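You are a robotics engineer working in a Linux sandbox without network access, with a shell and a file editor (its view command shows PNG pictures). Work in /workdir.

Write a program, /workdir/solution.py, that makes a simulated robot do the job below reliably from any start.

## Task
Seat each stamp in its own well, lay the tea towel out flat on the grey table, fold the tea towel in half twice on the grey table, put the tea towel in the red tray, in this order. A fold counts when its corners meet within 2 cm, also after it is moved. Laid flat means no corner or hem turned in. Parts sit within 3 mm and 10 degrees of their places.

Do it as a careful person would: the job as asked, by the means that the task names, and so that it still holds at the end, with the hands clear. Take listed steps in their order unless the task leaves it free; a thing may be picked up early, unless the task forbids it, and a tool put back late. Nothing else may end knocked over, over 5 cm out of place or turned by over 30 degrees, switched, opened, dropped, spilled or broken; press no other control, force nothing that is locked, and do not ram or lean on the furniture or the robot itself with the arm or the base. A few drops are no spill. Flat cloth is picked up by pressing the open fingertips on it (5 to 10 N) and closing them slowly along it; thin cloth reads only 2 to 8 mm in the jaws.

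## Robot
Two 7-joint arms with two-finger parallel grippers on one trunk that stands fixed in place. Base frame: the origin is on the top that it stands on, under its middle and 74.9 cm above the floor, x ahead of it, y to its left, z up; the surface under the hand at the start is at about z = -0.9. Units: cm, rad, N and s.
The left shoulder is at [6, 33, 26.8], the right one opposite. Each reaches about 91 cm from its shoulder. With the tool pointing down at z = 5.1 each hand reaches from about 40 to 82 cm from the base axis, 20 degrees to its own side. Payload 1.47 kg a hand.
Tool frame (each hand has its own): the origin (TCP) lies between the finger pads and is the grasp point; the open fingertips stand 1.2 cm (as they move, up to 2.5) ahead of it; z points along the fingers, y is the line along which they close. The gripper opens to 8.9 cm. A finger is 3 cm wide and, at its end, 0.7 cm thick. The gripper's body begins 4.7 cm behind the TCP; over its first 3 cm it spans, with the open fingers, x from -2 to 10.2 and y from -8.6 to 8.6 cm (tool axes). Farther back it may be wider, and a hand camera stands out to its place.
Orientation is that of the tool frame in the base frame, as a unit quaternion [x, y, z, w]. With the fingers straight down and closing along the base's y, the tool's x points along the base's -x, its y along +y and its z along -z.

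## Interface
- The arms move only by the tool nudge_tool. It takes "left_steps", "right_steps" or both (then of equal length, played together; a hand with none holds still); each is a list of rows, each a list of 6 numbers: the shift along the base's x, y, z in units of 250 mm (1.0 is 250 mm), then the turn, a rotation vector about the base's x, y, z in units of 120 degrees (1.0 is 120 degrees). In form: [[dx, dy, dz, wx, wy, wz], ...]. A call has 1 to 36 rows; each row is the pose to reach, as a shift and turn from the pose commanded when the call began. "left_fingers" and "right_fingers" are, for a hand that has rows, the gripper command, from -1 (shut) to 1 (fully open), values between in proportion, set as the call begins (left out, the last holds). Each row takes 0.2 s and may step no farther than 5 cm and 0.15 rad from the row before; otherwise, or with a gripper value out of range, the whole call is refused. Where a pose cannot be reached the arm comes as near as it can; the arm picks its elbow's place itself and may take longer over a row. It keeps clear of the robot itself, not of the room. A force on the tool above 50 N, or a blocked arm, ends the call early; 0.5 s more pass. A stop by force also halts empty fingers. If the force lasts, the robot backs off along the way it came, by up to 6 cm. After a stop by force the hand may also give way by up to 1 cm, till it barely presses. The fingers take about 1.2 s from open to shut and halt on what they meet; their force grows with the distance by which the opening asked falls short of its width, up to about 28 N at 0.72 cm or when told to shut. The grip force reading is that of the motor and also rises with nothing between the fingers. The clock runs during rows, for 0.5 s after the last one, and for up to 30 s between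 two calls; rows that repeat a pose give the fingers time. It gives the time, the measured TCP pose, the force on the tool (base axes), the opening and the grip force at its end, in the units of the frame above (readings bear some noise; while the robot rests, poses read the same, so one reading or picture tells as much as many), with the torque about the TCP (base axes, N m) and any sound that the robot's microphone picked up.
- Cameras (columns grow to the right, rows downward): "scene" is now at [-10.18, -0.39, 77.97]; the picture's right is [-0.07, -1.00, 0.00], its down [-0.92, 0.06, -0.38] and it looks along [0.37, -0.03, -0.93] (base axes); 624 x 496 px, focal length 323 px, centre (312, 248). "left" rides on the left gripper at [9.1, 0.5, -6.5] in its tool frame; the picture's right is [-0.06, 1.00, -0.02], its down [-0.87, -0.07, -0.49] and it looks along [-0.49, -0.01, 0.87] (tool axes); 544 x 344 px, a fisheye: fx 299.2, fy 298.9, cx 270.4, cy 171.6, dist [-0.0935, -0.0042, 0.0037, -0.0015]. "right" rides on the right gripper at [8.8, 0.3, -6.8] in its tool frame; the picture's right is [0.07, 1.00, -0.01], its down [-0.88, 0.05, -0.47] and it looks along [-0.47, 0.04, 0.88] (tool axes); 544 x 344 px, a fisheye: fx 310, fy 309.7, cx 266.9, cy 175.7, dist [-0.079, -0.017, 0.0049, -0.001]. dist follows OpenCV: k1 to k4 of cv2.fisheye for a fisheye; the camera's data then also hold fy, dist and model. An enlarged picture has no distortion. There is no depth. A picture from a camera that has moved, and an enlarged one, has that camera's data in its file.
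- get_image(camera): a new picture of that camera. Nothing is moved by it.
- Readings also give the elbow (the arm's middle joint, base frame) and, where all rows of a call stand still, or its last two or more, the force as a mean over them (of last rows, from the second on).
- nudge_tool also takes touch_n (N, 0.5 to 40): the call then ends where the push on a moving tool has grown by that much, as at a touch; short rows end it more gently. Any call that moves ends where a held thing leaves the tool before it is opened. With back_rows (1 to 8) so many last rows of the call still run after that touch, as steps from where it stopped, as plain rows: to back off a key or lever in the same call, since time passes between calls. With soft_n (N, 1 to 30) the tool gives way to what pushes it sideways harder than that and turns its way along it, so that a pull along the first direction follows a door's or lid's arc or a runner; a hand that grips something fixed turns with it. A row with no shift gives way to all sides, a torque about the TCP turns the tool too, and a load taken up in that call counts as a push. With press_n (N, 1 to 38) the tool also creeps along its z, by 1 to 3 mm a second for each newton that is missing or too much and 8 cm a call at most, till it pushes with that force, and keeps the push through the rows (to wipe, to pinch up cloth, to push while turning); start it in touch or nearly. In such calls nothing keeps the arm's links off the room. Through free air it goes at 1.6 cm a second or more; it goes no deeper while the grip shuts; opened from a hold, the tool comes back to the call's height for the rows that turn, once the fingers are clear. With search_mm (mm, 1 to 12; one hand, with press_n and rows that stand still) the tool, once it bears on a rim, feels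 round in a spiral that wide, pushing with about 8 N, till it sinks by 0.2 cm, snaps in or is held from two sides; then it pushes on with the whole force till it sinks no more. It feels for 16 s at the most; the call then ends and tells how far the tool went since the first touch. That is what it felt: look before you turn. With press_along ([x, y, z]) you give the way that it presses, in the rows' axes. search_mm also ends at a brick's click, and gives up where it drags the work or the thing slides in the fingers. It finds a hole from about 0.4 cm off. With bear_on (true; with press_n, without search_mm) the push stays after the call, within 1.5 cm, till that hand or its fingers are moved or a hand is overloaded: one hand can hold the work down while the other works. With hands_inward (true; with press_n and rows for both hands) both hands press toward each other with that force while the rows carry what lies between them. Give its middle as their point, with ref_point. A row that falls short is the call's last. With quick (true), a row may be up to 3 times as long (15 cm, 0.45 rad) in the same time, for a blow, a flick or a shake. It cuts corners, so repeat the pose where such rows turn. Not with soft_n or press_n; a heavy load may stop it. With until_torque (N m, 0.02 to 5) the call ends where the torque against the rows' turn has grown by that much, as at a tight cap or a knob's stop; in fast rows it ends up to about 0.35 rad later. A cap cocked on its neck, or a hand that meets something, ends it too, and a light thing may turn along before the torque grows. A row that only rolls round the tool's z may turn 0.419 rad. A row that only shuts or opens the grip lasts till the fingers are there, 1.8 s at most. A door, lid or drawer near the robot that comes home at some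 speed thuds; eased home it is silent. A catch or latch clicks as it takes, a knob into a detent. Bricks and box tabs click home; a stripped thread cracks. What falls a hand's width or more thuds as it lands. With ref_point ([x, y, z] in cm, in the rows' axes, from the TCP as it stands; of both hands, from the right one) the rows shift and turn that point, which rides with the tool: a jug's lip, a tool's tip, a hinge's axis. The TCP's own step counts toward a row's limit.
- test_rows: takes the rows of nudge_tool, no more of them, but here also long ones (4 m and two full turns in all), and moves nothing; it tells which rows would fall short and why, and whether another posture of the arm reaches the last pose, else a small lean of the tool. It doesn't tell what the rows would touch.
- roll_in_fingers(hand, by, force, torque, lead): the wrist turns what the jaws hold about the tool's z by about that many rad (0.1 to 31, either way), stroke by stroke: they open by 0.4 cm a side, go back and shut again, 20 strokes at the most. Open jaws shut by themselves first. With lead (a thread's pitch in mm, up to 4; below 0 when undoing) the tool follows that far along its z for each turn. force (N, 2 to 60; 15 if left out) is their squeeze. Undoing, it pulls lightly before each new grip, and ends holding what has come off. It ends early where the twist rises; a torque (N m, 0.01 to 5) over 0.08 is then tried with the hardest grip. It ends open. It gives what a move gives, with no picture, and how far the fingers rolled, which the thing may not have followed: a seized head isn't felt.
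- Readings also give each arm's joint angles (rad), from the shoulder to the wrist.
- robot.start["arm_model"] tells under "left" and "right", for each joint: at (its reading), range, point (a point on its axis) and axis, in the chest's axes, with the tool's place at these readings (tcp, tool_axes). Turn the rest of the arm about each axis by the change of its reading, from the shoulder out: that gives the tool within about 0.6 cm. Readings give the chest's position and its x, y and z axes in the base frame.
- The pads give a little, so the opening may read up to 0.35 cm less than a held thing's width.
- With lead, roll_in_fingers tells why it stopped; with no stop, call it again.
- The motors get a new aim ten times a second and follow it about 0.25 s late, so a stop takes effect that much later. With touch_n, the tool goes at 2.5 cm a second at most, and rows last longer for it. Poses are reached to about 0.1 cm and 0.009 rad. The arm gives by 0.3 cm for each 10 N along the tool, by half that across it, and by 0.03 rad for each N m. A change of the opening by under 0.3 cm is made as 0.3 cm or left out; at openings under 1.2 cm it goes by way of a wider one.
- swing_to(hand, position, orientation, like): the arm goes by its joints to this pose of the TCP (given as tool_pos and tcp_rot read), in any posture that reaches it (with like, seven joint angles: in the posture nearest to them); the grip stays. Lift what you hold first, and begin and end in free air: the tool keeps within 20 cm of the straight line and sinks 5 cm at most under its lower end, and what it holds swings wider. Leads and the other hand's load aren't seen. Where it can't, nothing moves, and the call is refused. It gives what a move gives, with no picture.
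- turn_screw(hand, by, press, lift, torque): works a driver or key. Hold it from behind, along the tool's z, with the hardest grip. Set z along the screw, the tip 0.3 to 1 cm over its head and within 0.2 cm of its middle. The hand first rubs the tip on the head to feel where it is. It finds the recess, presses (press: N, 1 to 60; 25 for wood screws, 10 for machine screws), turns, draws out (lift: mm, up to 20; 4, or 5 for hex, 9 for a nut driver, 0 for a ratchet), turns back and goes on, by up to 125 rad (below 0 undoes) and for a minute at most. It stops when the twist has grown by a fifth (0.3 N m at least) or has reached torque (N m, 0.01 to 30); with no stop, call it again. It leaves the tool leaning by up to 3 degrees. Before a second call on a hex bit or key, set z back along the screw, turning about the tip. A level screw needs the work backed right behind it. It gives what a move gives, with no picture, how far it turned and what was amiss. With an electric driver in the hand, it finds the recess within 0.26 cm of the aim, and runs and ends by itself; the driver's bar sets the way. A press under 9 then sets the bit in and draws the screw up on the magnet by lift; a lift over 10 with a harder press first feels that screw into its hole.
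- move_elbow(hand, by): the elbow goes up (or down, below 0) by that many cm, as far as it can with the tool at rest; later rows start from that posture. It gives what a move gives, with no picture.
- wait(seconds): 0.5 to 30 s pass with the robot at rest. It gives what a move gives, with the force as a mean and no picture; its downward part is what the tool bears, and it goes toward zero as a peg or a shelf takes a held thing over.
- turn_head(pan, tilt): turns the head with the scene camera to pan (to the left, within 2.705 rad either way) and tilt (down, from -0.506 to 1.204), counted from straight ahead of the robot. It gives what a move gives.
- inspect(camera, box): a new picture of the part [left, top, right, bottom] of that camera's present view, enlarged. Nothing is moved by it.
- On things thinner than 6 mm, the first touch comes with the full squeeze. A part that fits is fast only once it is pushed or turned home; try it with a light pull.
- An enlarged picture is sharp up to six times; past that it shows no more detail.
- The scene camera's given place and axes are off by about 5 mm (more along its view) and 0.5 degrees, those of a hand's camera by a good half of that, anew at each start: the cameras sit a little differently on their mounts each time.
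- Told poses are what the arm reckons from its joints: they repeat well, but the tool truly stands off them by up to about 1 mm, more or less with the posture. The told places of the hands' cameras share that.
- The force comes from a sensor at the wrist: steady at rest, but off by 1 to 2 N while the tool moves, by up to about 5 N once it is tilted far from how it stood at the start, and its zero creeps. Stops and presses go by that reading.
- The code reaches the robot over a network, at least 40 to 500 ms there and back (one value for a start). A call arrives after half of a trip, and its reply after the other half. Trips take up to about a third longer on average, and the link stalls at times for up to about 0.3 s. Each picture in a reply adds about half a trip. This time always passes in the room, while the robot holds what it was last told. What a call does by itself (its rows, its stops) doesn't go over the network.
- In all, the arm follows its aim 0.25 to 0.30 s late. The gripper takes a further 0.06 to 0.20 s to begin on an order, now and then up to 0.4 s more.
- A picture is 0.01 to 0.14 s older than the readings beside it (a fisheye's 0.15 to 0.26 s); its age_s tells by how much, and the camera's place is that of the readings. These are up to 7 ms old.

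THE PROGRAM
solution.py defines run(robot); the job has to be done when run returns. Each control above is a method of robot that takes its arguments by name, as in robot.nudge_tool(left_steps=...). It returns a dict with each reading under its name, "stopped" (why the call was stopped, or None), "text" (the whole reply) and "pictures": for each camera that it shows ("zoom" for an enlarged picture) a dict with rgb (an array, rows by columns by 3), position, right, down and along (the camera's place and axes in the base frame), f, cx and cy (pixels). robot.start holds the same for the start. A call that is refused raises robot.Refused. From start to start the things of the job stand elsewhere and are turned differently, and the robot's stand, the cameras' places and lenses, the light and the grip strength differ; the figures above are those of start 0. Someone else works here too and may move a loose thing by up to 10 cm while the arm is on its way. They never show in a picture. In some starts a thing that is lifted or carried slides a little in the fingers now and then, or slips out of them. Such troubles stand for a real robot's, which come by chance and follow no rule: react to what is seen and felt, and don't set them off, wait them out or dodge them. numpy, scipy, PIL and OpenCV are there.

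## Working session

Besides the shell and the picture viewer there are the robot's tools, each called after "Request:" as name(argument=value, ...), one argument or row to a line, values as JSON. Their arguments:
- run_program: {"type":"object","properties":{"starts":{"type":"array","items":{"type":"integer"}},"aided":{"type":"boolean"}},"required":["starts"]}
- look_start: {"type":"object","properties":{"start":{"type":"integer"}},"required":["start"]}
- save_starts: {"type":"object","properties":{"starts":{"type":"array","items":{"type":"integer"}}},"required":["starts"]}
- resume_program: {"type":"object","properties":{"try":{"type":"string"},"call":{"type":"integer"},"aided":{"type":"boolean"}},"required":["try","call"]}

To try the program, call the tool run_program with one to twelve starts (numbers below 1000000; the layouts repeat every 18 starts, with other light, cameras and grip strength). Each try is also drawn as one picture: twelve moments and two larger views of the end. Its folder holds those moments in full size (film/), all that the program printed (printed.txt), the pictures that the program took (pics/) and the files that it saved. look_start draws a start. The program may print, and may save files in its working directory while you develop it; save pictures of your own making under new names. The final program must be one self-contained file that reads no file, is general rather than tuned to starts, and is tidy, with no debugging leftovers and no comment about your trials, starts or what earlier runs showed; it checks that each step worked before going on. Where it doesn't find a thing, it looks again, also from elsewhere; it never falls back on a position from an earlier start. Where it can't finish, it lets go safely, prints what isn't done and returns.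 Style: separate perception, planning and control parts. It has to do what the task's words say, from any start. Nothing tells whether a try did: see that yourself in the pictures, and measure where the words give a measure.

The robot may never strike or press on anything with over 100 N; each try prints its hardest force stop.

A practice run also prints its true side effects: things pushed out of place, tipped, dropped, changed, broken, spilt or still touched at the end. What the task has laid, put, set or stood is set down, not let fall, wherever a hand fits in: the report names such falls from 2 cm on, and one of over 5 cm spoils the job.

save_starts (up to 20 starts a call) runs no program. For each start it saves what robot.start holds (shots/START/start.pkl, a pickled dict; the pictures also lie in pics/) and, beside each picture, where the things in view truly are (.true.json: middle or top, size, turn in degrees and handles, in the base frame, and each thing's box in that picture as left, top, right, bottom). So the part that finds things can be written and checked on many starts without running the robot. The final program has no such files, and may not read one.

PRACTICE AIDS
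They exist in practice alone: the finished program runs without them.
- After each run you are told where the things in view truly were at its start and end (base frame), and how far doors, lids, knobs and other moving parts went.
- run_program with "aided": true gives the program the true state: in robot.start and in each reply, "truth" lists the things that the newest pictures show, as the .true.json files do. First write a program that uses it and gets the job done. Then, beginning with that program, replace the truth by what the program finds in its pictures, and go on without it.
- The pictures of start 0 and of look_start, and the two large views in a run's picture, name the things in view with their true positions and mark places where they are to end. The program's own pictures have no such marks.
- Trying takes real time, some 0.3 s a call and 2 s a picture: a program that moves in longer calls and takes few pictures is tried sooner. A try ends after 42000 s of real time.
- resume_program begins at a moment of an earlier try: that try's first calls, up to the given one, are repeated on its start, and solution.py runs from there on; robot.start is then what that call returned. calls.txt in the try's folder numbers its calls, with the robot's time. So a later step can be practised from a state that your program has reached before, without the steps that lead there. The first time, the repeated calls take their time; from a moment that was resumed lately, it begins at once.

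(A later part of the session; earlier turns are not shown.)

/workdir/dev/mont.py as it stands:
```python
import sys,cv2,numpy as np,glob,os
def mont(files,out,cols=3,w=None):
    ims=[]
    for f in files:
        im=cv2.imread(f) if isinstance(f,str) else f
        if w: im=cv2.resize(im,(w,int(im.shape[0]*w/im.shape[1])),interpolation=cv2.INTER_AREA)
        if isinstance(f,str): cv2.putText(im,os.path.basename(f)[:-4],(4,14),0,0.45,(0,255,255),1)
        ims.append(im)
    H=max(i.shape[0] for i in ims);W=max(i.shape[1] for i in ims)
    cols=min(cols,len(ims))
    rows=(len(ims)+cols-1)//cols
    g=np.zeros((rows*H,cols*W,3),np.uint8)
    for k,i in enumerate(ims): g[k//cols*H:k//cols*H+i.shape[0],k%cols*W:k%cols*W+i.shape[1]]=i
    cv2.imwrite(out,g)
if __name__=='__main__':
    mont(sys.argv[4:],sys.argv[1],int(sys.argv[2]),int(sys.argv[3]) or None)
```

```bash
cd /workdir; sed -n 261,530p src/i_towel.py; cat src/d_towel.py
```

```text
        self.arms.stay(HANDS, rows=3)
        self.carry(hold(34, 23, -0.3), hold(self.edge - 5, 9), step=2.5)
        self.arms.go(other, self.over(self.arms.position(other), 4.5))
        self.arms.stay([other], 6.0)
        self.arms.shift([other], 10 * UP, step=3)
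        self.bench.park([other])

    def _stretch(self, x, height, yaws, most, lean=0.0):
        """Raise both hands, swing them round to the sides of the lane and draw the towel taut. Gives their span."""
        self.arms.move({hand: Pose(self.over(self.arms.position(hand), 16)) for hand in HANDS}, step=3.5)
        span = max(self.arms.span(), 24)
        self.carry(self._abreast(x, height, span, yaws, lean), step=3.5)
        self.through(self._abreast(x, height, max(most, span), yaws, lean), step=0.3, touch_n=2.5)
        self.check()
        return self.arms.span()

    def _lay_down(self):
        def hold(x, height, lean=0.0):
            return self._abreast(x, height, span, lean=lean)

        span = self._stretch(48, 37, (0.0, 0.0), TOWEL_LENGTH + 1) - 0.7
        if not TOWEL_LENGTH - 12 < span < TOWEL_LENGTH - 0.5:
            raise Setback("this is not a long hem")
        end = self.edge - TOWEL_WIDTH - 2
        self.carry(hold(self.edge + 3, 36, 0.3), hold(self.edge + 3, 19, 0.3), step=2)
        self.carry(hold(self.edge - 12, 10), hold(end - 1.5, 6), hold(end + 0.5, 3.2), step=2.2)
        self.unpinch(HANDS)
        self.arms.shift(HANDS, np.array([-1.5, 0, 0]), step=0.5, press_n=4)
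        self.arms.shift(HANDS, 6 * UP, step=3)

    def _smooth(self):
        """Stroke the wrinkles out, pull the towel square, and see that nothing is turned in."""
        sheet = self.measure()
        for attempt in range(6):
            if sheet.lacking.max() > 11 or sheet.gaps.max() > 4:
                raise Setback("the towel did not open")
            strokes = (hem_strokes(sheet) if attempt < 3 else []) or squaring_strokes(sheet)
            if not strokes:
                break
            for left, right, by in strokes:
                self._pull(sheet.inside(left), sheet.inside(right), by)
            sheet = self.measure()
        for _ in range(2):
            if sheet.gaps.max() > 0.85:
                for corner in np.flatnonzero(sheet.gaps > 0.85):
                    self._iron(sheet, corner)
                sheet = self.measure()
        if not lies_flat(sheet):
            raise Setback("a corner or a hem is turned in")
        return sheet

    def _pull(self, left, right, by):
        """Press the fingertips on two points of the towel and slide them apart."""
        arms, points, aside = self.arms, dict(zip(HANDS, (left, right))), self._abreast(38, 14, 44)
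        near, far = sorted(HANDS, key=lambda hand: points[hand][0])
        yaws = {near: 1.3 * SIDE[near] * (abs(left[1] - right[1]) < 20), far: 0.0}
        self.through(aside, opening=1.5)
        for hand in (near, far):
            arms.go(hand, self.over(points[hand], 7), yaws[hand])
        arms.move({hand: Pose(self.over(points[hand], 3.0), yaws[hand]) for hand in HANDS}, step=3)
        arms.stay(HANDS, rows=2, press_n=4)
        arms.move({hand: arms.shifted(hand, at(SIDE[hand] * by * unit(left - right), 0)) for hand in HANDS},
                  step=0.4, press_n=4)
        for hand in (far, near):
            arms.move({hand: [arms.shifted(hand, 5 * UP), aside[hand]]})

    def _iron(self, sheet, corner):
        """Flatten a ridge or a tip that stands up at a corner."""
        hand, outward = HANDS[corner // 2], unit(sheet.corners[corner] - sheet.inside(corner))
        self.through(self._abreast(38, 14, 44), opening=1.25)
        self.arms.move({hand: [Pose(self.over(sheet.inside(corner, 1.9), z), wrap(heading(outward) + np.pi / 2, np.pi))
                               for z in (7, 3.0)]}, step=3.5)
        self.sweep([hand], at(outward, 0))


class Folding(Towel):
    """Folds the towel and carries it. All its layers are taken at once, by scooping them up at the table's edge."""

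    def first_fold(self, flat):
        return self._crease(HALVED, FLAT.scoop, self._fold(FLAT, flat, 0.2, HANDS))

    def second_fold(self, half):
        return self._crease(QUARTERED, HALVED.scoop, self._fold(HALVED, half, 1.4, ["left"]))

    def put_in_tray(self, packet):
        """Turn the folded towel round, take it by its open end and lay it into the tray."""
        arms, scoop = self.arms, QUARTERED.scoop
        self.bench.park()
        self._slide(QUARTERED, packet.rolled(2))
        tray = self.tray.present()
        self._take_far_edge(QUARTERED, self.measure())
        span = norm(self._tips("left") - self._tips("right"))
        arms.move({hand: scoop.way(hand, self._tips(hand), self.bench.table.yaw, PEELING) for hand in HANDS}, step=2)
        feet = {hand: self.over(tray.point(1, 0) + turned((-6.2, SIDE[hand] * span / 2), tray.yaw), TRAY_FLOOR) for hand in HANDS}
        for stops in (LAYING[:1], LAYING[1:]):
            arms.move({hand: scoop.way(hand, feet[hand], tray.yaw, stops) for hand in HANDS}, step=1.5)
            arms.stay(HANDS, rows=3)
            self.check()
        self._brush_off(scoop, tray.yaw, feet)
        self._load()

    def take_from_tray(self):
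        """Bring a towel that landed badly in the tray back onto the table."""
        self.tray.find()
        if self.tray.load:
            self.arms.move({"left": [Pose(self.over(self.tray.load.centre, z), 0.0) for z in (14, 4.4)]}, 3, PINCH_OPENING)
            self.press_on(["left"], 6)
            if self.pinch(["left"]):
                self.arms.move({"left": [Pose(self.over(point, 42)) for point in (self.tray.load.centre, self.spot(22))]}, 3)
            self.let_go()

    def _load(self):
        self.tray.find()
        load = self.tray.load
        if load is None or np.abs(load.size - QUARTERED.size - 0.7).max() > 2.8:
            raise Setback("the towel does not lie folded in the tray")
        return load

    @staticmethod
    def _in_shape(stage, sheet):
        sheet = stage.facing(sheet)
        if sheet is None:
            raise Setback("the towel's corners do not meet")
        return sheet

    def _tips(self, hand):
        return self.arms.position(hand) + tip_ahead(self.arms.opening(hand)) * self.arms.axes(hand)[:, 2]

    def _goal(self, stage):
        """Where the middle of the towel's far edge has to lie."""
        return self.spot(EDGE_GAP, 0 if stage is FLAT else -self.lane)

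    def _fold(self, stage, sheet, spare, guides):
        """Lay the far hem onto the near one, in line with the corners that the guiding hands see.

        The hem is carried taut, or its middle would droop backward, and is eased just before it lands.
        The fingertips stop short of the near hem by the length of cloth that they hold, and by spare for its bend.
        """
        def swing(part, ease):
            ways = {hand: turned(self._inset(hand, near[hand]) - starts[hand], -yaw) for hand in HANDS}
            aside = np.mean([ways[hand][1] for hand in guides])
            feet = {hand: starts[hand] + turned((ways[hand][0] + held[hand] + spare, aside - SIDE[hand] * ease), yaw)
                    for hand in HANDS}
            self.arms.move({hand: scoop.folding_arc(hand, self.over(starts[hand], height), self.over(feet[hand], height), yaw)[part]
                            for hand in HANDS}, step=2)
            self.check()

        scoop, held, near = self._take_far_edge(stage, sheet)
        yaw, height, give = self.bench.table.yaw, 0.5 + 1.7 * stage.height, 0.006 * stage.size[1]
        self.arms.move({hand: self.arms.shifted(hand, at(turned((0, 5 * give * SIDE[hand]), yaw), 0)) for hand in HANDS},
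                       step=0.1, touch_n=1.8)
        starts = {hand: self._tips(hand)[:2] for hand in HANDS}
        swing(slice(8), give)
        near.update(self._corners_seen(stage, near, -1))
        swing(slice(8, 11), give)
        swing(slice(11, None), 2.3 * give)
        self._lay_lip(scoop, yaw, self._release(scoop, yaw))
        return self.measure()

    def _crease(self, stage, scoop, sheet):
        """Press both ends of the new fold flat."""
        self._in_shape(stage, sheet)
        self.bench.park()
        self.arms.move({hand: [scoop.pose(hand, self.over(sheet.inside(corner, 1.3), z), sheet.yaw) for z in (7, stage.height + 0.3)]
                        for hand, corner in zip(HANDS, (0, 3))}, 3, 1.25)
        self.press_on(HANDS, 6)
        self.arms.shift(HANDS, 6 * UP, step=3)
        return self._in_shape(stage, self.measure())

    def _take_far_edge(self, stage, sheet):
        """Bring the towel to the table's edge and scoop it up there.

        Gives the scoop and, for each hand, how much cloth it holds and where the near corner on its side lies.
        """
        for _ in range(5):
            sheet, edge, yaw = self._in_shape(stage, sheet), self.bench.table.edge(1), self.bench.table.yaw
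            far = dict(zip(HANDS, sheet.corners[[0, 3]]))
            self.bench.park()
            if max(abs(edge.distance(far[hand]) - EDGE_GAP) for hand in HANDS) > 0.6 or norm(sheet.point(1, 0) - self._goal(stage)) > 3:
                self._slide(stage, sheet)
            else:
                scoop = stage.scoop.within_reach({hand: self.over(edge.foot(self._inset(hand, far[hand])), 0) for hand in HANDS}, yaw)
                self._astride(scoop, far, 6)
                far = self._corners_seen(stage, far, 1)
                if len(far) == len(HANDS):
                    behind = {hand: np.clip(edge.distance(far[hand]) - EDGE_GAP, -1.0, 1.3) for hand in HANDS}
                    scoop = scoop._replace(lip=scoop.lip + max(behind.values()))
                    self._astride(scoop, far, 5)
                    self._astride(scoop, far, stage.height + 0.2)
                    drawn = sheet._replace(corners=sheet.corners - (EDGE_GAP + scoop.lip) * edge.normal)
                    if self._scoop(scoop):
                        return scoop, {hand: scoop.lip - behind[hand] for hand in HANDS}, dict(zip(HANDS, drawn.corners[1:3]))
                    self.arms.stay(HANDS, 6.5)
                    self.arms.shift(HANDS, 6 * UP, step=2)
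                    self.bench.park()
                    self._slide(stage, drawn)
            sheet = self.measure()
        raise Setback("the towel does not come to the table's edge")

    def _corners_seen(self, stage, expected, end):
        """Those of the far (1) or near (-1) corners that the hands' cameras find near where they are expected."""
        seen = {}
        for hand in HANDS:
            with suppress(Setback):
                plan = self.cameras.plan(hand, self.over(expected[hand], 0.7 * stage.height), 9, 0.06)
                seen[hand] = corner_near(self.outline(plan, flat=True), expected[hand],
                                         turned(np.diag((end, SIDE[hand])), self.bench.table.yaw))
        return {hand: corner for hand, corner in seen.items() if corner is not None}

    def _slide(self, stage, sheet):
        """Press the spread fingertips on the towel and move it as a whole, until its far edge lies along the table's."""
        def route(hand, shares, z):
            return [Pose(at(middle + share * shift + turned(points[hand] - middle, share * turn), z), sheet.yaw + share * turn)
                    for share in shares]

        arms, opening, middle = self.arms, 7.0, sheet.point(0, 0)
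        points = {hand: sheet.point(*place) for hand, place in stage.presses.items()}
        turn = wrap(self.bench.table.yaw - sheet.yaw - 0.8) + 0.8
        shift = self._goal(stage) - turned(sheet.point(1, 0) - middle, turn) - middle
        arms.move({hand: route(hand, [0], self.bench.z + 10) for hand in points}, opening=opening)
        arms.move({hand: route(hand, [0], self.bench.z + tip_ahead(opening) + 0.9) for hand in points}, step=3)
        self.press_on(points, 4)
        shares = np.linspace(0, 1, 2 + int(abs(turn) / 0.12))[1:]
        arms.move({hand: route(hand, shares, arms.position(hand)[2]) for hand in points}, step=1.5, press_n=4)
        arms.shift(points, 6 * UP, step=3)

    def _inset(self, hand, corner):
        return corner + turned((0, -SIDE[hand] * FINGER_WIDTH / 2), self.bench.table.yaw)

    def _astride(self, scoop, corners, height):
        table = self.bench.table
        hems = {hand: self.over(table.edge(1).foot(self._inset(hand, corners[hand]), EDGE_GAP), height) for hand in HANDS}
        self.arms.move({hand: scoop.astride(hand, hems[hand], table.yaw) for hand in HANDS}, 3, scoop.opening)

    def _scoop(self, scoop):
        """The near finger draws the hem over the table's edge, and the far one turns it up between the pads."""
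        arms, edge = self.arms, self.bench.table.edge(1)
        self.press_on(HANDS, 5)
        for width in (scoop.opening, 3.5, 2.2, 1.25):
            inside = 0.1 + width / 2 * np.sin(scoop.lean) ** 2
            arms.move({hand: arms.shifted(hand, at((inside - edge.distance(self._tips(hand))) * edge.normal, 0))
                       for hand in HANDS}, 0.4, width, press_n=5)
        return self.shut_and_lift(HANDS)

    def _release(self, scoop, yaw):
        """Open wide enough for the upturned hem to fall flat. Gives the points where the fingertips were."""
        feet = {hand: self._tips(hand) for hand in HANDS}
        self.arms.stay(HANDS, 2.5)
        for up, step in ((0.3, 0.5), (4.5, 1.5)):
            self.arms.move({hand: scoop.way(hand, feet[hand], yaw, [(-1.2, up, 0.0)], 6.5) for hand in HANDS}, step, 6.5)
        return feet

    def _brush_off(self, scoop, yaw, feet):
        """Let go in the tray; the near fingers brush the upturned end down as the far ones pass over the wall."""
        self.arms.stay(HANDS, 2.5)
        self.arms.move({hand: scoop.way(hand, feet[hand], yaw, BRUSHING, 6.5) for hand in HANDS}, 1.0, 6.5)

    def _lay_lip(self, scoop, yaw, feet):
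        """Stroke the hem that the fingers held at those points flat."""
        lean = 0.08
        for up, step in ((4.5, 2), (-0.2, 1.5)):
            self.arms.move({hand: scoop.pose(hand, feet[hand] + at(turned((3.0, 0.3 * SIDE[hand]), yaw), up), yaw, lean)
                            for hand in HANDS}, step, 1.25)
        self.sweep(HANDS, at(-direction(yaw), lean))
# ======================================================================================
# Perception: the towel
# ======================================================================================

TOWEL_LENGTH, TOWEL_WIDTH = 43.0, 31.0


def towel_mask(plan, allowed):
    """The cream cloth with its coloured print, told from the grey by tint and brightness."""
    tray = tray_mask(plan)
    allowed = allowed & plan.seen & ~plan.grown(tray, 0.45)
    cream = plan.opened(allowed & (plan.yellow > 0.04) & (plan.yellow < 0.25) & (np.abs(plan.red) < 0.1), 0.4)
    if not cream.any():
        return cream
    tint = np.hypot(np.where(plan.yellow > 0, plan.yellow, 0.4 * plan.yellow), 0.6 * plan.red)
    bright = np.log(plan.rgb.mean(-1) + 4)
    white = washed_out(plan, allowed & (tint < 0.045), bright, np.percentile(bright[cream], 85))
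    bare = plan.closed(allowed & (tint < 0.025) & ~white, plan.cell) & ~plan.grown(cream, 2.5)

    def spread(image):
        small = cv2.resize(image.astype(np.float32), None, fx=plan.cell, fy=plan.cell, interpolation=cv2.INTER_AREA)
        return cv2.GaussianBlur(small, (0, 0), 5)

    usual = bright[bare].mean() if bare.any() else bright.max()
    ground = cv2.resize((spread(bright * bare) + 1e-4 * usual) / (spread(bare) + 1e-4), bright.shape[::-1])
    score = tint / 0.045 + np.clip((bright - ground - 0.04) / 0.12, -0.3, 0.75) + 0.5 * white
    red_glow, fingers = plan.grown(tray, 6), bright < ground - 1.0
    mask = plan.closed(plan.opened(allowed & ~fingers & (score > 1 + 0.45 * red_glow), plan.cell), 0.25)
    return ndi.binary_fill_holes(largest(mask & plan.grown(plan.opened(mask, 0.45), 0.4), cream))


def washed_out(plan, pale, bright, brightest_cream):
    """The even patches where strong light has bleached the cloth's tint; the largest patch is the table."""
    even = pale & (ndi.gaussian_gradient_magnitude(bright, 0.15 / plan.cell) < 0.1 * plan.cell)
    labels = ndi.label(even)[0].ravel()
    dim = np.bincount(labels, bright.ravel() < max(brightest_cream, np.log(215))) / np.bincount(labels)
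    return plan.grown(even & ~largest(even) & (dim < 0.1)[labels].reshape(even.shape), 0.3) | (plan.light > 250)


class Corner(namedtuple("Corner", "tip short long score")):
    """A point of the towel's outline, the ways along its two hems, and how true a corner it is."""

    @property
    def true(self):
        return self.score > 0.75

    @property
    def outward(self):
        return -unit(self.short + self.long)

    @property
    def hand(self):
        """The hand on whose side it lies once its long hem is the one nearest to the robot."""
        return "left" if cross(self.short, self.long) < 0 else "right"

    def suited_to(self, hand):
        """The same tip, with its hems taken so that it lies on that hand's side."""
        return self if self.hand == hand else Corner(self.tip, self.long, self.short, 0.0)


def stripe_score(plan, tip, short, long):
    """Likeness (up to 1) to the two red stripes that run beside a short hem."""
    depth, along = np.arange(0.4, 4.9, 0.1), np.arange(0.4, 2.5, 0.3)[:, None]
    red = np.clip(plan.sample(plan.red, tip + short * along[..., None] + long * depth[:, None]), 0, 0.6)
    red, best = red - red.mean(), 0.0
    for first in np.arange(1.35, 3.0, 0.1):
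        for scale in (0.85, 1.0):
            for slope in (-0.2, -0.1, 0.0, 0.1, 0.2):
                x = (depth - first - slope * (along - 0.8)) / scale
                model = np.exp(-(x / 0.27) ** 2) + np.exp(-((x - 1.17) / 0.27) ** 2)
                best = max(best, (model * red).mean() / model.std() / (red.std() + 0.01))
    return best


def find_corners(plan, outline):
    ahead, behind = np.roll(outline, -30, 0) - outline, np.roll(outline, 30, 0) - outline
    angle = np.arctan2(cross(ahead, behind), (ahead * behind).sum(1)) % (2 * np.pi)
    angle = ndi.uniform_filter1d(angle, 11, mode="wrap")
    corners = []
    for i in np.flatnonzero((angle == ndi.minimum_filter1d(angle, 41, mode="wrap")) & (angle < 2.35)):
        tip, hems = outline[i], []
        for way in (1, -1):
            points = outline[(i + way * np.arange(11, 42)) % len(outline)]
            middle = points.mean(0)
            along = np.linalg.svd(points - middle)[2][0]
            hems.append((middle, along * np.sign(along @ (middle - tip))))
        sharp = meeting(*hems, tip)
        tip = sharp if norm(sharp - tip) < 2 else tip
        either = [Corner(tip, a, b, stripe_score(plan, tip, a, b)) for (_, a), (_, b) in (hems, hems[::-1])]
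        corners.append(max(either, key=lambda c: c.score))
    return corners


def seen_again(corner, plan, outline):
    """The corner as a closer picture shows it, or None if the towel is no longer there."""
    near = [seen for seen in find_corners(plan, outline)
            if norm(seen.tip - corner.tip) < 3.5 and seen.outward @ corner.outward > 0.6]
    if near:
        seen = max(near, key=lambda seen: seen.score - 0.1 * norm(seen.tip - corner.tip))
        return seen.suited_to(corner.hand)._replace(score=corner.score)
    nearest = outline[norm(outline - corner.tip).argmin()]
    return corner._replace(tip=nearest) if norm(nearest - corner.tip) < 2.5 else None


class Sheet(namedtuple("Sheet", "corners gaps dent")):
    """The towel lying flat or folded.

    corners are where its straightened edges meet: far left, near left, near right, far right.
    gaps tell how far the cloth stays short of each, dent how far an edge stays behind its line.
    """

    def point(self, ahead, left):
        """The point at those fractions (-1 to 1) of the way from the middle to the edges."""
        weights = [(1 + ahead * a) * (1 + left * b) / 4 for a, b in ((1, 1), (-1, 1), (-1, -1), (1, -1))]
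        return weights @ self.corners

    @property
    def sides(self):
        """The lengths of the left, near, right and far edge."""
        return norm(self.corners - np.roll(self.corners, -1, 0))

    @property
    def yaw(self):
        """The heading at right angles to the far edge."""
        return heading(self.corners[0] - self.corners[3]) - np.pi / 2

    def rolled(self, quarters):
        """The same sheet, with another edge counted as the far one."""
        return Sheet(np.roll(self.corners, quarters, 0), np.roll(self.gaps, quarters), self.dent)

    def inside(self, corner, by=2.2):
        """The point so far inside both edges at that corner."""
        here = self.corners[corner]
        return here + (by + 0.5 * self.gaps[corner]) * unit(self.corners[[corner - 1, corner - 3]] - here).sum(0)

    @property
    def lacking(self):
        """By how much each edge is shorter than that of the flat towel."""
        return np.tile((TOWEL_WIDTH, TOWEL_LENGTH), 2) - self.sides

    @property
    def size(self):
        return self.sides.reshape(2, 2).mean(0)

    @property
    def skew(self):
        """By how much the diagonal from the far left corner is the longer one."""
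        return norm(self.corners[0] - self.corners[2]) - norm(self.corners[1] - self.corners[3])


def fit_sheet(outline):
    corners = Box.around(outline).corners()
    for _ in range(2):
        marks = [norm(outline - corner).argmin() for corner in corners]
        lines, dent = [], 0.0
        for first, last in zip(marks, np.roll(marks, -1)):
            points = outline[(first + np.int32(np.linspace(0.1, 0.9, 100) * ((last - first) % len(outline)))) % len(outline)]
            along, middle = cv2.fitLine(points.astype(np.float32), cv2.DIST_HUBER, 0.3, 0.01, 0.001).reshape(2, 2)
            lines.append((middle, along))
            dent = max(dent, cross(along * np.sign(along @ (points[-1] - points[0])), points - middle).max())
        corners = np.array([meeting(lines[i - 1], lines[i], corners[i]) for i in range(4)])
    return Sheet(corners, norm(outline - corners[:, None]).min(1), dent)


def corner_near(outline, expected, normals):
    """The corner between the edges that face those two ways, or None if there is none near expected."""
    places = (outline - expected) @ normals.T
    corner = max(places[norm(places) < 4.5], key=np.sum, default=np.zeros(2)).copy()
    for axis in (0, 1, 0, 1):
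        edge = (np.abs(places[:, 1 - axis] - corner[1 - axis] + 1.5) < 0.8) & (np.abs(places[:, axis] - corner[axis]) < 2.2)
        if edge.sum() < 4:
            return None
        corner[axis] = np.percentile(places[edge, axis], 60)
    return expected + corner @ normals if norm(corner) < 4 else None


def meeting(one, other, otherwise):
    """Where two lines, each a point and a direction, cross if they do so clearly."""
    (p, u), (q, v) = one, other
    return p + u * cross(q - p, v) / cross(u, v) if abs(cross(u, v)) > 0.3 else otherwise
```

```bash
cd /workdir; python3 dev/rel.py 39 all 123; cat dev/sl.sh; cat dev/full.py | head -120; cat dev/e23.py dev/e24.py
```

```text
s36 #1 0.2 0.2 s (0.8 1.0 1.9)(0.8 -1.0 1.7) r (0.0 -0.3 0.3)(-0.6 0.4 -0.1) l (-0.1 -0.4 0.2)(-0.6 0.3 -0.1)
s36 #2 0.27 0.24 s (0.7 1.1 1.6)(0.6 1.2 1.4) r (0.2 1.1 0.7)(0.1 0.9 0.1)(0.0 0.0 0.0) all 1.3 l (0.2 1.1 0.7)(0.1 0.9 0.1)(0.0 0.0 0.0) all 1.3
s36 #3 0.44 0.41 s (1.0 -1.3 2.6)(1.2 -0.8 2.4)(0.8 -0.1 1.5)(0.7 -0.8 1.5) r (0.0 -1.0 0.6)(0.1 -0.6 0.1)(0.0 0.0 0.0) all 1.2
s37 #1 0.23 0.2 s (0.3 0.0 0.4)(0.7 -0.9 1.6) r (2.3 -0.5 1.5)(-0.1 0.1 0.8) l (1.4 -0.0 1.6)(-0.1 0.1 0.2)
s37 #2 0.29 1.31 s (1.2 0.6 2.3)(0.8 1.3 1.5) r (-0.1 0.2 0.8)(0.1 0.2 0.1)(0.0 0.0 0.0) all 1.5 l (-0.2 0.2 0.7)(0.2 0.3 0.1)(0.0 0.0 0.0) all 1.5
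s37 #3 0.36 0.43 s (1.2 -1.7 2.2)(1.1 0.0 1.7)(1.0 -1.4 1.5)(1.0 -1.1 1.3) r (-0.3 -0.4 0.9)(-0.1 -0.1 0.1)(0.0 0.0 0.0) all 1.6

s41 #1 0.24 0.2 s (0.0 0.5 -0.1)(0.9 -0.6 1.8) r (4.5 -0.1 0.4)(4.8 0.2 0.5) l (3.2 -0.2 0.7)(4.7 0.2 0.5)
s41 #2 0.27 0.36 s (0.8 -3.1 2.1)(0.9 1.6 1.6) r (0.2 -0.4 1.2)(-0.4 -4.6 0.6)(0.1 -4.7 0.3) all 4.7 l (-0.3 -4.9 0.6)(0.2 -4.7 0.4)(-0.2 0.5 0.2) all 5.4
s41 #1 0.27 0.24 s (0.9 1.2 1.9)(0.8 -0.4 1.6) r (-0.2 0.2 0.2)(-0.8 0.5 -0.2) l (-0.1 0.2 0.2)(-0.8 0.5 -0.2)
s41 #2 0.27 0.27 s (0.9 2.1 1.7)(0.6 1.3 0.9) r (0.8 -0.2 0.4)(-0.3 0.2 0.2)(0.0 0.0 0.0) all 1.4 l (0.8 -0.2 0.3)(-0.3 0.2 0.2)(0.0 0.0 0.0) all 1.3
s41 #3 0.44 0.44 s (1.6 -1.4 2.7)(1.1 -1.3 2.0)(1.2 -1.0 1.8)(1.1 -0.1 1.5) r (-0.9 0.2 0.4)(0.3 0.1 0.2)(0.0 0.0 0.0) all 1.4
s43 #1 0.19 0.19 s (0.8 0.7 1.5)(1.0 -1.0 1.9) r (0.1 -0.4 0.3)(0.1 0.2 0.2) l (-0.0 -0.5 0.3)(-0.2 0.3 0.0)
s43 #2 0.28 0.25 s (0.7 1.4 1.6)(0.9 1.5 1.5) r (0.3 0.2 0.6)(0.2 0.3 0.3)(0.3 0.3 0.1) all 0.7 l (0.4 0.2 0.6)(0.3 0.3 0.3)(0.3 0.3 0.1) all 0.7
s43 #3 0.53 0.43 s (1.4 -0.9 2.9)(1.4 -1.0 2.8)(1.3 -1.0 2.3)(1.3 -0.6 2.2) r (-0.8 -0.4 0.6)(-0.8 -0.4 0.3)(0.0 0.0 0.0) all 1.1

s45 #1 0.2 0.2 s (0.9 0.6 2.0)(0.7 -0.8 1.6) r (-0.1 0.8 1.0)(-0.4 -0.2 2.2) l (-0.1 0.7 0.9)(-0.6 -0.4 1.6)
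s45 #2 0.32 0.23 s (0.9 1.5 2.0)(0.6 1.2 1.0) r (0.2 0.5 1.5)(-1.3 0.4 1.1)(-0.1 1.4 0.8) all 1.7 l (0.3 0.7 1.4)(-1.3 0.4 0.9)(-0.1 1.5 0.6) all 1.7
s45 #3 0.49 0.55 s (1.9 -0.6 3.0)(0.9 -0.8 1.9)(1.1 -1.5 1.7)(1.1 -0.1 1.5) r (0.3 -0.9 1.1)(-1.5 -1.2 0.8)(-0.2 -2.0 0.6) all 2.1
s46 #1 0.2 0.16 s (0.7 0.6 1.6)(1.1 -0.6 2.4) r (0.1 -0.1 0.5)(-0.1 0.1 0.1) l (0.1 -0.1 0.5)(-0.1 0.2 0.0)
s46 #2 0.29 0.23 s (0.5 1.3 1.5)(0.6 1.4 1.3) r (-0.1 0.1 0.7)(-0.2 -0.1 0.1)(0.0 0.0 0.0) all 0.8 l (-0.1 0.1 0.6)(-0.2 -0.1 0.1)(0.0 0.0 0.0) all 0.7
s46 #3 0.64 0.4 s (1.0 -0.7 2.9)(1.0 -0.6 2.8)(0.8 -0.7 1.8)(0.8 -0.9 1.8) r (-0.3 -0.1 0.8)(-0.1 0.3 0.4)(-0.1 0.0 0.2) all 0.9
s47 #1 0.2 0.2 s (1.2 0.8 2.4)(0.9 -0.4 1.9) r (-0.6 0.1 0.0)(-0.3 0.3 0.0) l (-0.5 0.1 0.0)(-0.3 0.2 0.0)
s47 #2 0.28 0.24 s (1.1 1.4 2.1)(0.8 1.0 1.4) r (6.0 0.5 0.8)(7.5 0.6 0.7)(0.0 0.0 0.0) all 7.6 l (4.0 0.4 0.9)(7.6 0.6 0.7)(0.0 0.0 0.0) all 7.7
s47 #3 0.71 0.52 s (0.9 -0.9 1.7)(0.9 -0.4 1.5)(-5.1 -0.7 0.0)(-1.4 -0.9 0.0) r (-4.8 0.1 1.7)(-12.2 6.8 0.4)(-0.6 -0.4 0.1) all 14.0
s48 #1 0.2 0.2 s (1.0 0.3 1.9)(0.8 -0.5 1.5) r (-0.0 -0.3 0.4)(-0.2 0.1 1.3) l (-0.0 -0.3 0.4)(-0.2 0.0 0.7)
s48 #2 0.29 0.24 s (0.9 1.5 1.7)(0.9 1.6 1.6) r (0.9 -0.0 0.6)(-0.3 -0.4 0.2)(0.0 0.3 0.1) all 1.3 l (0.7 0.4 0.6)(-0.3 -0.4 0.2)(0.0 0.4 0.1) all 1.3
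s48 #3 0.53 0.43 s (1.7 -0.4 2.9)(1.5 -1.2 2.2)(1.2 -1.1 2.2)(1.3 -0.6 1.8) r (-1.0 -0.4 0.6)(-0.1 0.4 0.4)(-0.0 -0.5 0.1) all 1.2

s51 #1 0.2 0.2 s (0.8 1.4 1.7)(1.1 -0.8 2.1) r (-0.5 0.1 1.0)(-1.0 -0.3 0.9) l (-0.5 0.1 0.9)(-1.2 -0.3 0.4)
s51 #2 0.29 0.29 s (0.8 0.5 1.8)(0.6 0.3 1.1) r (0.9 0.5 1.0)(-0.2 0.8 0.2)(0.0 0.0 0.0) all 1.6 l (0.8 0.6 1.0)(-0.2 0.9 0.2)(0.0 0.0 0.0) all 1.5
s51 #3 0.6 0.55 s (1.9 -0.7 3.1)(1.6 -1.1 2.5)(1.1 -0.7 2.3)(1.4 -0.1 1.9) r (-1.8 0.4 0.7)(-0.2 0.3 0.3)(-0.3 1.1 0.1) all 2.0
# sl.sh RUN starts...: short logs
r=$1; shift
for s in "$@"; do echo "== $s"; grep -h "${PAT:-SPAN\|SETBACK\|SHEET\|END\|FLAT\|FOLD\|LOADED\|HOME\|DONE\|HOVER\|BRUSH}" runs/$(printf %03d $r)_start$s/log.txt | sed 's/SHEET \[\[.*\]\] sides/S/; s/ C \[\[.*//; s/ d03 d12 d01 d32//; s/ t=[0-9]*//; s/; the commanded pose is now the measured one//; s/\(\.[0-9]\)[0-9]*/\1/g; s/  */ /g' | cut -c1-150; done
# ---- logs for whole runs
def _sb(self, *a):
    Exception.__init__(self, *a); log("SETBACK", *a, [f.name for f in traceback.extract_stack()[-5:-1] if f.name != "g"])
Setback.__init__ = _sb
def wrap_log(cls, name, after=None, before=None):
    f = getattr(cls, name)
    def g(self, *a, **k):
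        _S["tag"] = name
        if before: before(self, *a)
        r = f(self, *a, **k)
        if after: after(self, r, *a)
        return r
    setattr(cls, name, g)
def aided(): return bool(_S["truth"])
def spread(s, tag):
    if not aided(): return log(tag)
    s.arms.call("get_image", camera="scene"); t = thing("tea towel"); C = np.array(t["own_corners"])
    log(tag, "d03 d12 d01 d32", [float(norm(C[i] - C[j]).round(1)) for i, j in ((0, 3), (1, 2), (0, 1), (3, 2))], "all", norm(C - C[:, None]).max().round(1), t["lies_open"], "C", C.tolist(), "yaw", round(s.bench.table.yaw, 3), "z", round(s.bench.z, 2))
def jaws(s, hands, tag, reach=8, ahead=2.0):
    _S["tag"] = tag
    if aided():
        for h in hands: s.cameras.look(h, s.arms.position(h) + ahead * s.arms.axes(h)[:, 2], reach)
def hands_log(s, hands): return [(h[0], (s.arms.position(h) + TIP * s.arms.axes(h)[:, 2]).round(2).tolist(), s.arms.opening(h), s.arms.squeeze(h)) for h in hands]
wrap_log(Bench, "get_to_know", lambda s, r: log("TABLE", round(s.z, 2), s.table))
wrap_log(Stamps, "_pick", lambda s, r, shape, *a: log("PICK", shape.name, s._held_face(r).centre, s.arms.opening("right")))
wrap_log(Stamps, "_seat", lambda s, r, hold, well, *a: log("SEAT", r, s._held_face(hold).centre - well.centre))
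def save_state(b):
    with open("state.pkl", "wb") as f: pickle.dump((tuple(b.table), tuple(b.board), b.z, b.cameras.errors, b.cameras.greys), f)
wrap_log(Stamps, "run", lambda s, r: log("STAMPS DONE"))
wrap_log(Stamps, "_measure_holder", lambda s, r: save_state(s.bench))
wrap_log(Towel, "look", lambda s, r, *a: log("LOOK", round(cv2.contourArea(r[0].astype(np.float32))), [(c.tip.round(1).tolist(), round(float(c.score), 2), c.hand[0]) for c in r[1] if c.score > 0.5]))
wrap_log(Towel, "measure", lambda s, r: log("SHEET", r.corners.astype(float).round(1).tolist(), "sides", r.sides, "skew", round(r.skew, 2), "gaps", r.gaps, "dent", round(r.dent, 2)))
wrap_log(Towel, "pinch", lambda s, r, hands: log("PINCH", r, hands_log(s, hands)))
wrap_log(Spreading, "_stretch", lambda s, r, *a: log("SPAN", round(r, 1)))
wrap_log(Spreading, "_iron", lambda s, r, sheet, c: log("BRUSH", c))
wrap_log(Spreading, "run", lambda s, r, *a: spread(s, "FLAT"))
wrap_log(Tray, "find", lambda s, r: log("TRAY", r.centre, r.size, round(np.degrees(r.yaw), 1), s.load and (s.load.centre - r.centre, s.load.size)))
wrap_log(Tray, "put_back", lambda s, r: spread(s, "HOME"))
wrap_log(Folding, "_scoop", lambda s, r, *a: (log("SCOOP", hands_log(s, HANDS)), spread(s, "scooped"), _S.get("pics") and jaws(s, HANDS, "scooped")), lambda s, sc: log("LEAN", round(sc.lean, 2)))
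def seen_log(s, r, stage, expected, end):
    yaw = s.bench.table.yaw
    if len(r) < 2: log("HOVER failed", end, list(r))
    C = np.array(thing("tea towel")["own_corners"])[:, :2] if aided() else np.zeros((0, 2))
    log("SEEN", end, [(turned(r[h] - expected[h], -yaw).round(1).tolist(), [turned(c - r[h], -yaw).round(1).tolist() for c in C if norm(c - r[h]) < 5]) for h in r])
wrap_log(Folding, "_corners_seen", seen_log)
wrap_log(Folding, "_release", lambda s, r, *a: (spread(s, "released"), jaws(s, HANDS, "released", 8, 7)), lambda s, *a: (log("FEET", hands_log(s, HANDS)), spread(s, "placed"), jaws(s, HANDS, "placed")))
wrap_log(Folding, "_brush_off", lambda s, r, *a: (spread(s, "released"), jaws(s, HANDS, "released", 8, 7)), lambda s, *a: (log("FEET", hands_log(s, HANDS)), spread(s, "placed")))
if hasattr(Folding, "_lay_lip"): wrap_log(Folding, "_lay_lip", lambda s, r, *a: spread(s, "laid"))
wrap_log(Folding, "first_fold", lambda s, r, *a: spread(s, "FOLD1"))
wrap_log(Folding, "second_fold", lambda s, r, *a: spread(s, "FOLD2"))
wrap_log(Folding, "_load", None, lambda s: spread(s, "LOADED"))
_run0 = run
def run(robot):
    try: _run0(robot); log("END")
    except Exception as e: log("END", repr(e), traceback.format_exc()[-700:])
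# whole job, fewer rounds
_sr = Spreading.run
def _sr2(self, k):
    if k >= 4: raise RuntimeError("enough")
    return _sr(self, k)
Spreading.run = _sr2
# stamps only; one stamp is laid on its side on purpose
def run(robot):
    try:
        job = Job(robot); b, S = job.bench, job.stamps
        k = int(np.asarray(robot.start["pictures"]["scene"]["rgb"], np.int64).sum() % 1009)
        victim = SHAPES[k % 6]; final_yaw = (k // 6 % 8) * np.pi / 4; log("VICTIM", victim.name, round(final_yaw, 1))
        aw = awkwardness
        globals()["awkwardness"] = lambda shape, *a: (9, 0) if shape is victim else aw(shape, *a)
        place0, state = Stamps._place, []
        def place(self, shape, stamp, well, spare, knobs, tries):
            if shape is not victim or state or len(self.seated) < 5: return place0(self, shape, stamp, well, spare, knobs, tries)
            state.append(1); arms, over, hand = self.arms, b.over, "right"
            self._pick(shape, stamp, stamp._replace(lean=np.zeros(2)))
            arms.move({hand: [arms.shifted(hand, 2 * UP), Pose(over(spare, 8), np.pi / 2), Pose(over(spare - (0, 3), 6), np.pi / 2, (0, 1.3))]}, step=2)
            arms.shift([hand], -3.0 * UP, step=0.3, touch_n=2); log("LAY", arms.position(hand) - b.z * UP, arms.joints(hand))
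            arms.stay([hand], 4.5, rows=4)
            arms.move({hand: [arms.shifted(hand, 5 * UP), Pose(over(spare, 14), 0.0)]}, step=3)
            plan = self._view(over(spare, 2), 18, 0.15, 6, 0.06, opening=3.0)
            t = find_toppled(plan, self._beside_holder(plan)); log("T0", t, thing(NAMES[shape.name]))
            if t:
                arms.move({hand: [Pose(over(t.knob, h), t.yaw) for h in (13, 7.5)]})
                arms.shift([hand], -5.5 * UP, step=0.4, touch_n=3); arms.shift([hand], 0.1 * UP); arms.stay([hand], 0)
                goal = b.board.point(0.55 + 0.2 * (k % 3), -0.4); az = azimuth(hand, goal)
                arms.move({hand: [Pose(over(t.knob, 5)), Pose(over(goal, 5), az + np.clip(wrap(final_yaw - az), -2.95, 2.95))]}, step=2)
                arms.shift([hand], -3 * UP, step=0.4, touch_n=3); arms.stay([hand], 3.0)
            raise Setback("toppled on purpose")
        Stamps._place = place
        wrap_log(Stamps, "_stand_up", lambda s, r, *a: (s.arms.call("get_image", camera="scene"), log("STOOD", thing(NAMES[victim.name]))), lambda s, knob, spare: log("STAND", knob, spare, thing(NAMES[victim.name])))
        b.get_to_know(); S.run(); b.park(); log("END")
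    except Exception as e: log("END", repr(e), traceback.format_exc()[-700:])
```

```bash
cd /workdir; sh dev/sl.sh 39 47 | cut -c1-220 | tail -60
```

```text
== 47
[201] STAMPS DONE
[250] SPAN 45.1
[272] SPAN 34.9
[283] S [31.1 42.2 30.8 42.0] skew -2.3 gaps [1.0 0.5 0.5 1.5] dent 0.4
[295] S [30.9 43.1 31.2 42.7] skew -0.4 gaps [0.8 0.4 0.2 1.3] dent 0.5
[302] BRUSH 3
[306] S [30.9 43.0 31.1 42.9] skew -0.8 gaps [0.8 0.4 0.1 0.3 ] dent 0.5
[313] BRUSH 0
[317] S [31.0 43.6 31.3 42.7] skew -0.9 gaps [0.1 0.6 0.1 0.2] dent 0.5
[318] FLAT [30.8, 31.4, 42.7, 43.2] all 53.3 0.9
[329] S [31.2 43.4 31.5 42.7] skew -0.9 gaps [0.1 0.5 0.0 0.2 ] dent 0.5
[382] S [15.6 42.9 15.6 43.9] skew 0.5 gaps [0.7 0.1 0.1 0.4] dent 0.4
[392] S [15.8 43.0 15.5 43.8] skew 0.5 gaps [0.7 0.1 0.2 0.3] dent 0.4
[393] FOLD1 [0.5, 0.4, 43.0, 42.9] all 43.1 0.5
[405] S [43.1 15.6 43.6 15.9] skew 0.0 gaps [0.0 0.2 0.4 0.5] dent 0.3
[456] S [20.3 16.2 19.8 15.8] skew -0.8 gaps [0.2 1.1 0.0 0.2] dent 0.2
[464] S [20.3 16.2 20.1 15.7] skew -0.9 gaps [0.4 1.1 0.1 0.3] dent 0.2
[465] FOLD2 [3.7, 0.4, 7.8, 3.9] all 7.8 0.2
[496] S [20.0 15.7 20.3 16.2] skew -0.6 gaps [0.1 0.3 0.4 1.0] dent 0.2
[528] LOADED [10.1, 0.7, 14.0, 4.5] all 14.0 0.2
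[553] HOME [10.0, 0.7, 13.9, 4.5] all 13.9 0.2
[560] STAMPS DONE
[561] END
```

```bash
cd /workdir; grep -n "" runs/039_start47/log.txt | sed -n '/FOLD1/,/FOLD2/p' | cut -c1-330; cat dev/vw.py | head -40
```

```text
48:[393 t=594] FOLD1 d03 d12 d01 d32 [0.5, 0.4, 43.0, 42.9] all 43.1 0.5 C [[32.3, 21.9, -0.8], [32.5, -21.1, -0.8], [32.2, -20.9, -0.8], [31.8, 22.0, -0.8]] yaw 0.016 z -0.87
49:[405 t=622] SHEET [[59.7, 8.6], [16.6, 9.1], [16.1, -6.5], [59.7, -7.3]] sides [43.1  15.63 43.63 15.92] skew 0.01 gaps [0.03 0.22 0.45 0.57] dent 0.34
50:[411 t=630] SEEN 1 [([-0.4, 0.2], [[0.2, -0.5], [0.2, 0.1]]), ([0.2, 0.3], [])]
51:[413 t=633] LEAN 0.45
52:[421 t=644]   SHORT right [62.55 -5.62  3.26] None at [62.44 -5.77  2.52] -1.58 shift shut_and_lift
53:[421 t=644] SCOOP [('l', [61.14, 7.17, 0.21], 0.28, 28.4), ('r', [61.34, -5.49, 0.24], 0.24, 27.9)]
54:[422 t=644] scooped d03 d12 d01 d32 [0.9, 0.4, 41.2, 41.3] all 41.5 0.49 C [[61.9, 8.2, 1.6], [20.8, 9.0, -0.8], [21.0, 9.3, -0.8], [62.2, 8.6, 2.3]] yaw 0.016 z -0.87
55:[428 t=654] SEEN -1 [([-0.6, 0.6], [[0.9, -0.8], [1.1, -0.5]]), ([0.8, 0.2], [])]
56:[430 t=657] FEET [('l', [24.02, 7.96, 0.73], 0.28, 28.0), ('r', [25.16, -4.23, 0.59], 0.24, 27.9)]
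57:[431 t=657] placed d03 d12 d01 d32 [0.7, 0.7, 4.5, 4.3] all 4.9 0.24 C [[24.1, 8.9, 2.4], [21.0, 9.0, -0.8], [21.3, 9.4, -0.3], [24.0, 9.3, 3.0]] yaw 0.016 z -0.87
58:[439 t=664] released d03 d12 d01 d32 [1.5, 0.4, 7.6, 5.9] all 7.6 0.24 C [[28.5, 9.7, -0.1], [21.0, 9.0, -0.8], [21.2, 9.4, -0.8], [27.0, 9.6, 0.0]] yaw 0.016 z -0.87
59:[452 t=678] laid d03 d12 d01 d32 [3.6, 0.4, 7.7, 3.9] all 7.7 0.24 C [[28.5, 9.6, -0.1], [20.9, 8.9, -0.8], [21.1, 9.3, -0.8], [24.9, 9.4, 0.1]] yaw 0.016 z -0.87
60:[456 t=686] SHEET [[41.2, 9.2], [20.9, 10.1], [21.1, -6.1], [40.9, -6.6]] sides [20.36 16.23 19.84 15.84] skew -0.8 gaps [0.29 1.12 0.09 0.28] dent 0.22
61:[464 t=702] SHEET [[41.5, 9.1], [21.2, 10.4], [21.1, -5.9], [41.2, -6.6]] sides [20.35 16.25 20.14 15.77] skew -0.93 gaps [0.4  1.17 0.13 0.35] dent 0.23
62:[465 t=702] FOLD2 d03 d12 d01 d32 [3.7, 0.4, 7.8, 3.9] all 7.8 0.24 C [[28.9, 9.7, -0.1], [21.2, 9.1, -0.8], [21.4, 9.5, -0.8], [25.2, 9.5, 0.0]] yaw 0.016 z -0.87
"""vw.py RUN starts(comma|all) regex(on 'n cam tag stack') cols width [pick e.g. -1 or 0:3]"""
import sys,glob,re,pickle,cv2,numpy as np
sys.path.insert(0,'dev')
from mont import mont
def load(d):
    out=[]
    try:
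        with open(d+'/views.pkl','rb') as f:
            while True:
                try: out.append(pickle.load(f))
                except EOFError: break
    except FileNotFoundError: pass
    return out
def dec(p):
    p=dict(p);p['rgb']=cv2.imdecode(p['rgb'],1);return p
def dirs(run,starts='all'):
    ds=sorted(glob.glob(f'runs/{int(run):03d}_*'),key=lambda d:int(re.findall(r'start(\d+)',d)[0]))
    return ds if starts=='all' else [d for s in starts.split(',') for d in ds if re.findall(r'start(\d+)',d)[0]==s]
def key(p): return f"{p['n']} {p['cam']} {p['tag']} {' '.join(p['stack'])}"
if __name__=='__main__':
    ims=[]
    for d in dirs(sys.argv[1],sys.argv[2]):
        V=[p for p in load(d) if re.search(sys.argv[3],key(p))]
        if len(sys.argv)>6:
            s=sys.argv[6]; V=V[slice(*[int(x) if x else None for x in s.split(':')])] if ':' in s else V[int(s):][:1]
        for p in V:
            im=dec(p)['rgb'][...,::-1];w=int(sys.argv[5]);im=cv2.resize(im,(w,im.shape[0]*w//im.shape[1]),interpolation=cv2.INTER_AREA)
            cv2.putText(im,f"s{d.split('start')[1]} {p['n']} {p['cam'][0]} {p['tag']}",(3,12),0,0.42,(255,0,255),1);ims.append(im)
    print(len(ims));mont(ims,'out/m.png',int(sys.argv[4]))
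```

```bash
cd /workdir; python3 dev/vw.py 39 47 '^(42[5-9]|4[3-6][0-9]) ' 4 400
```

```text
8
```

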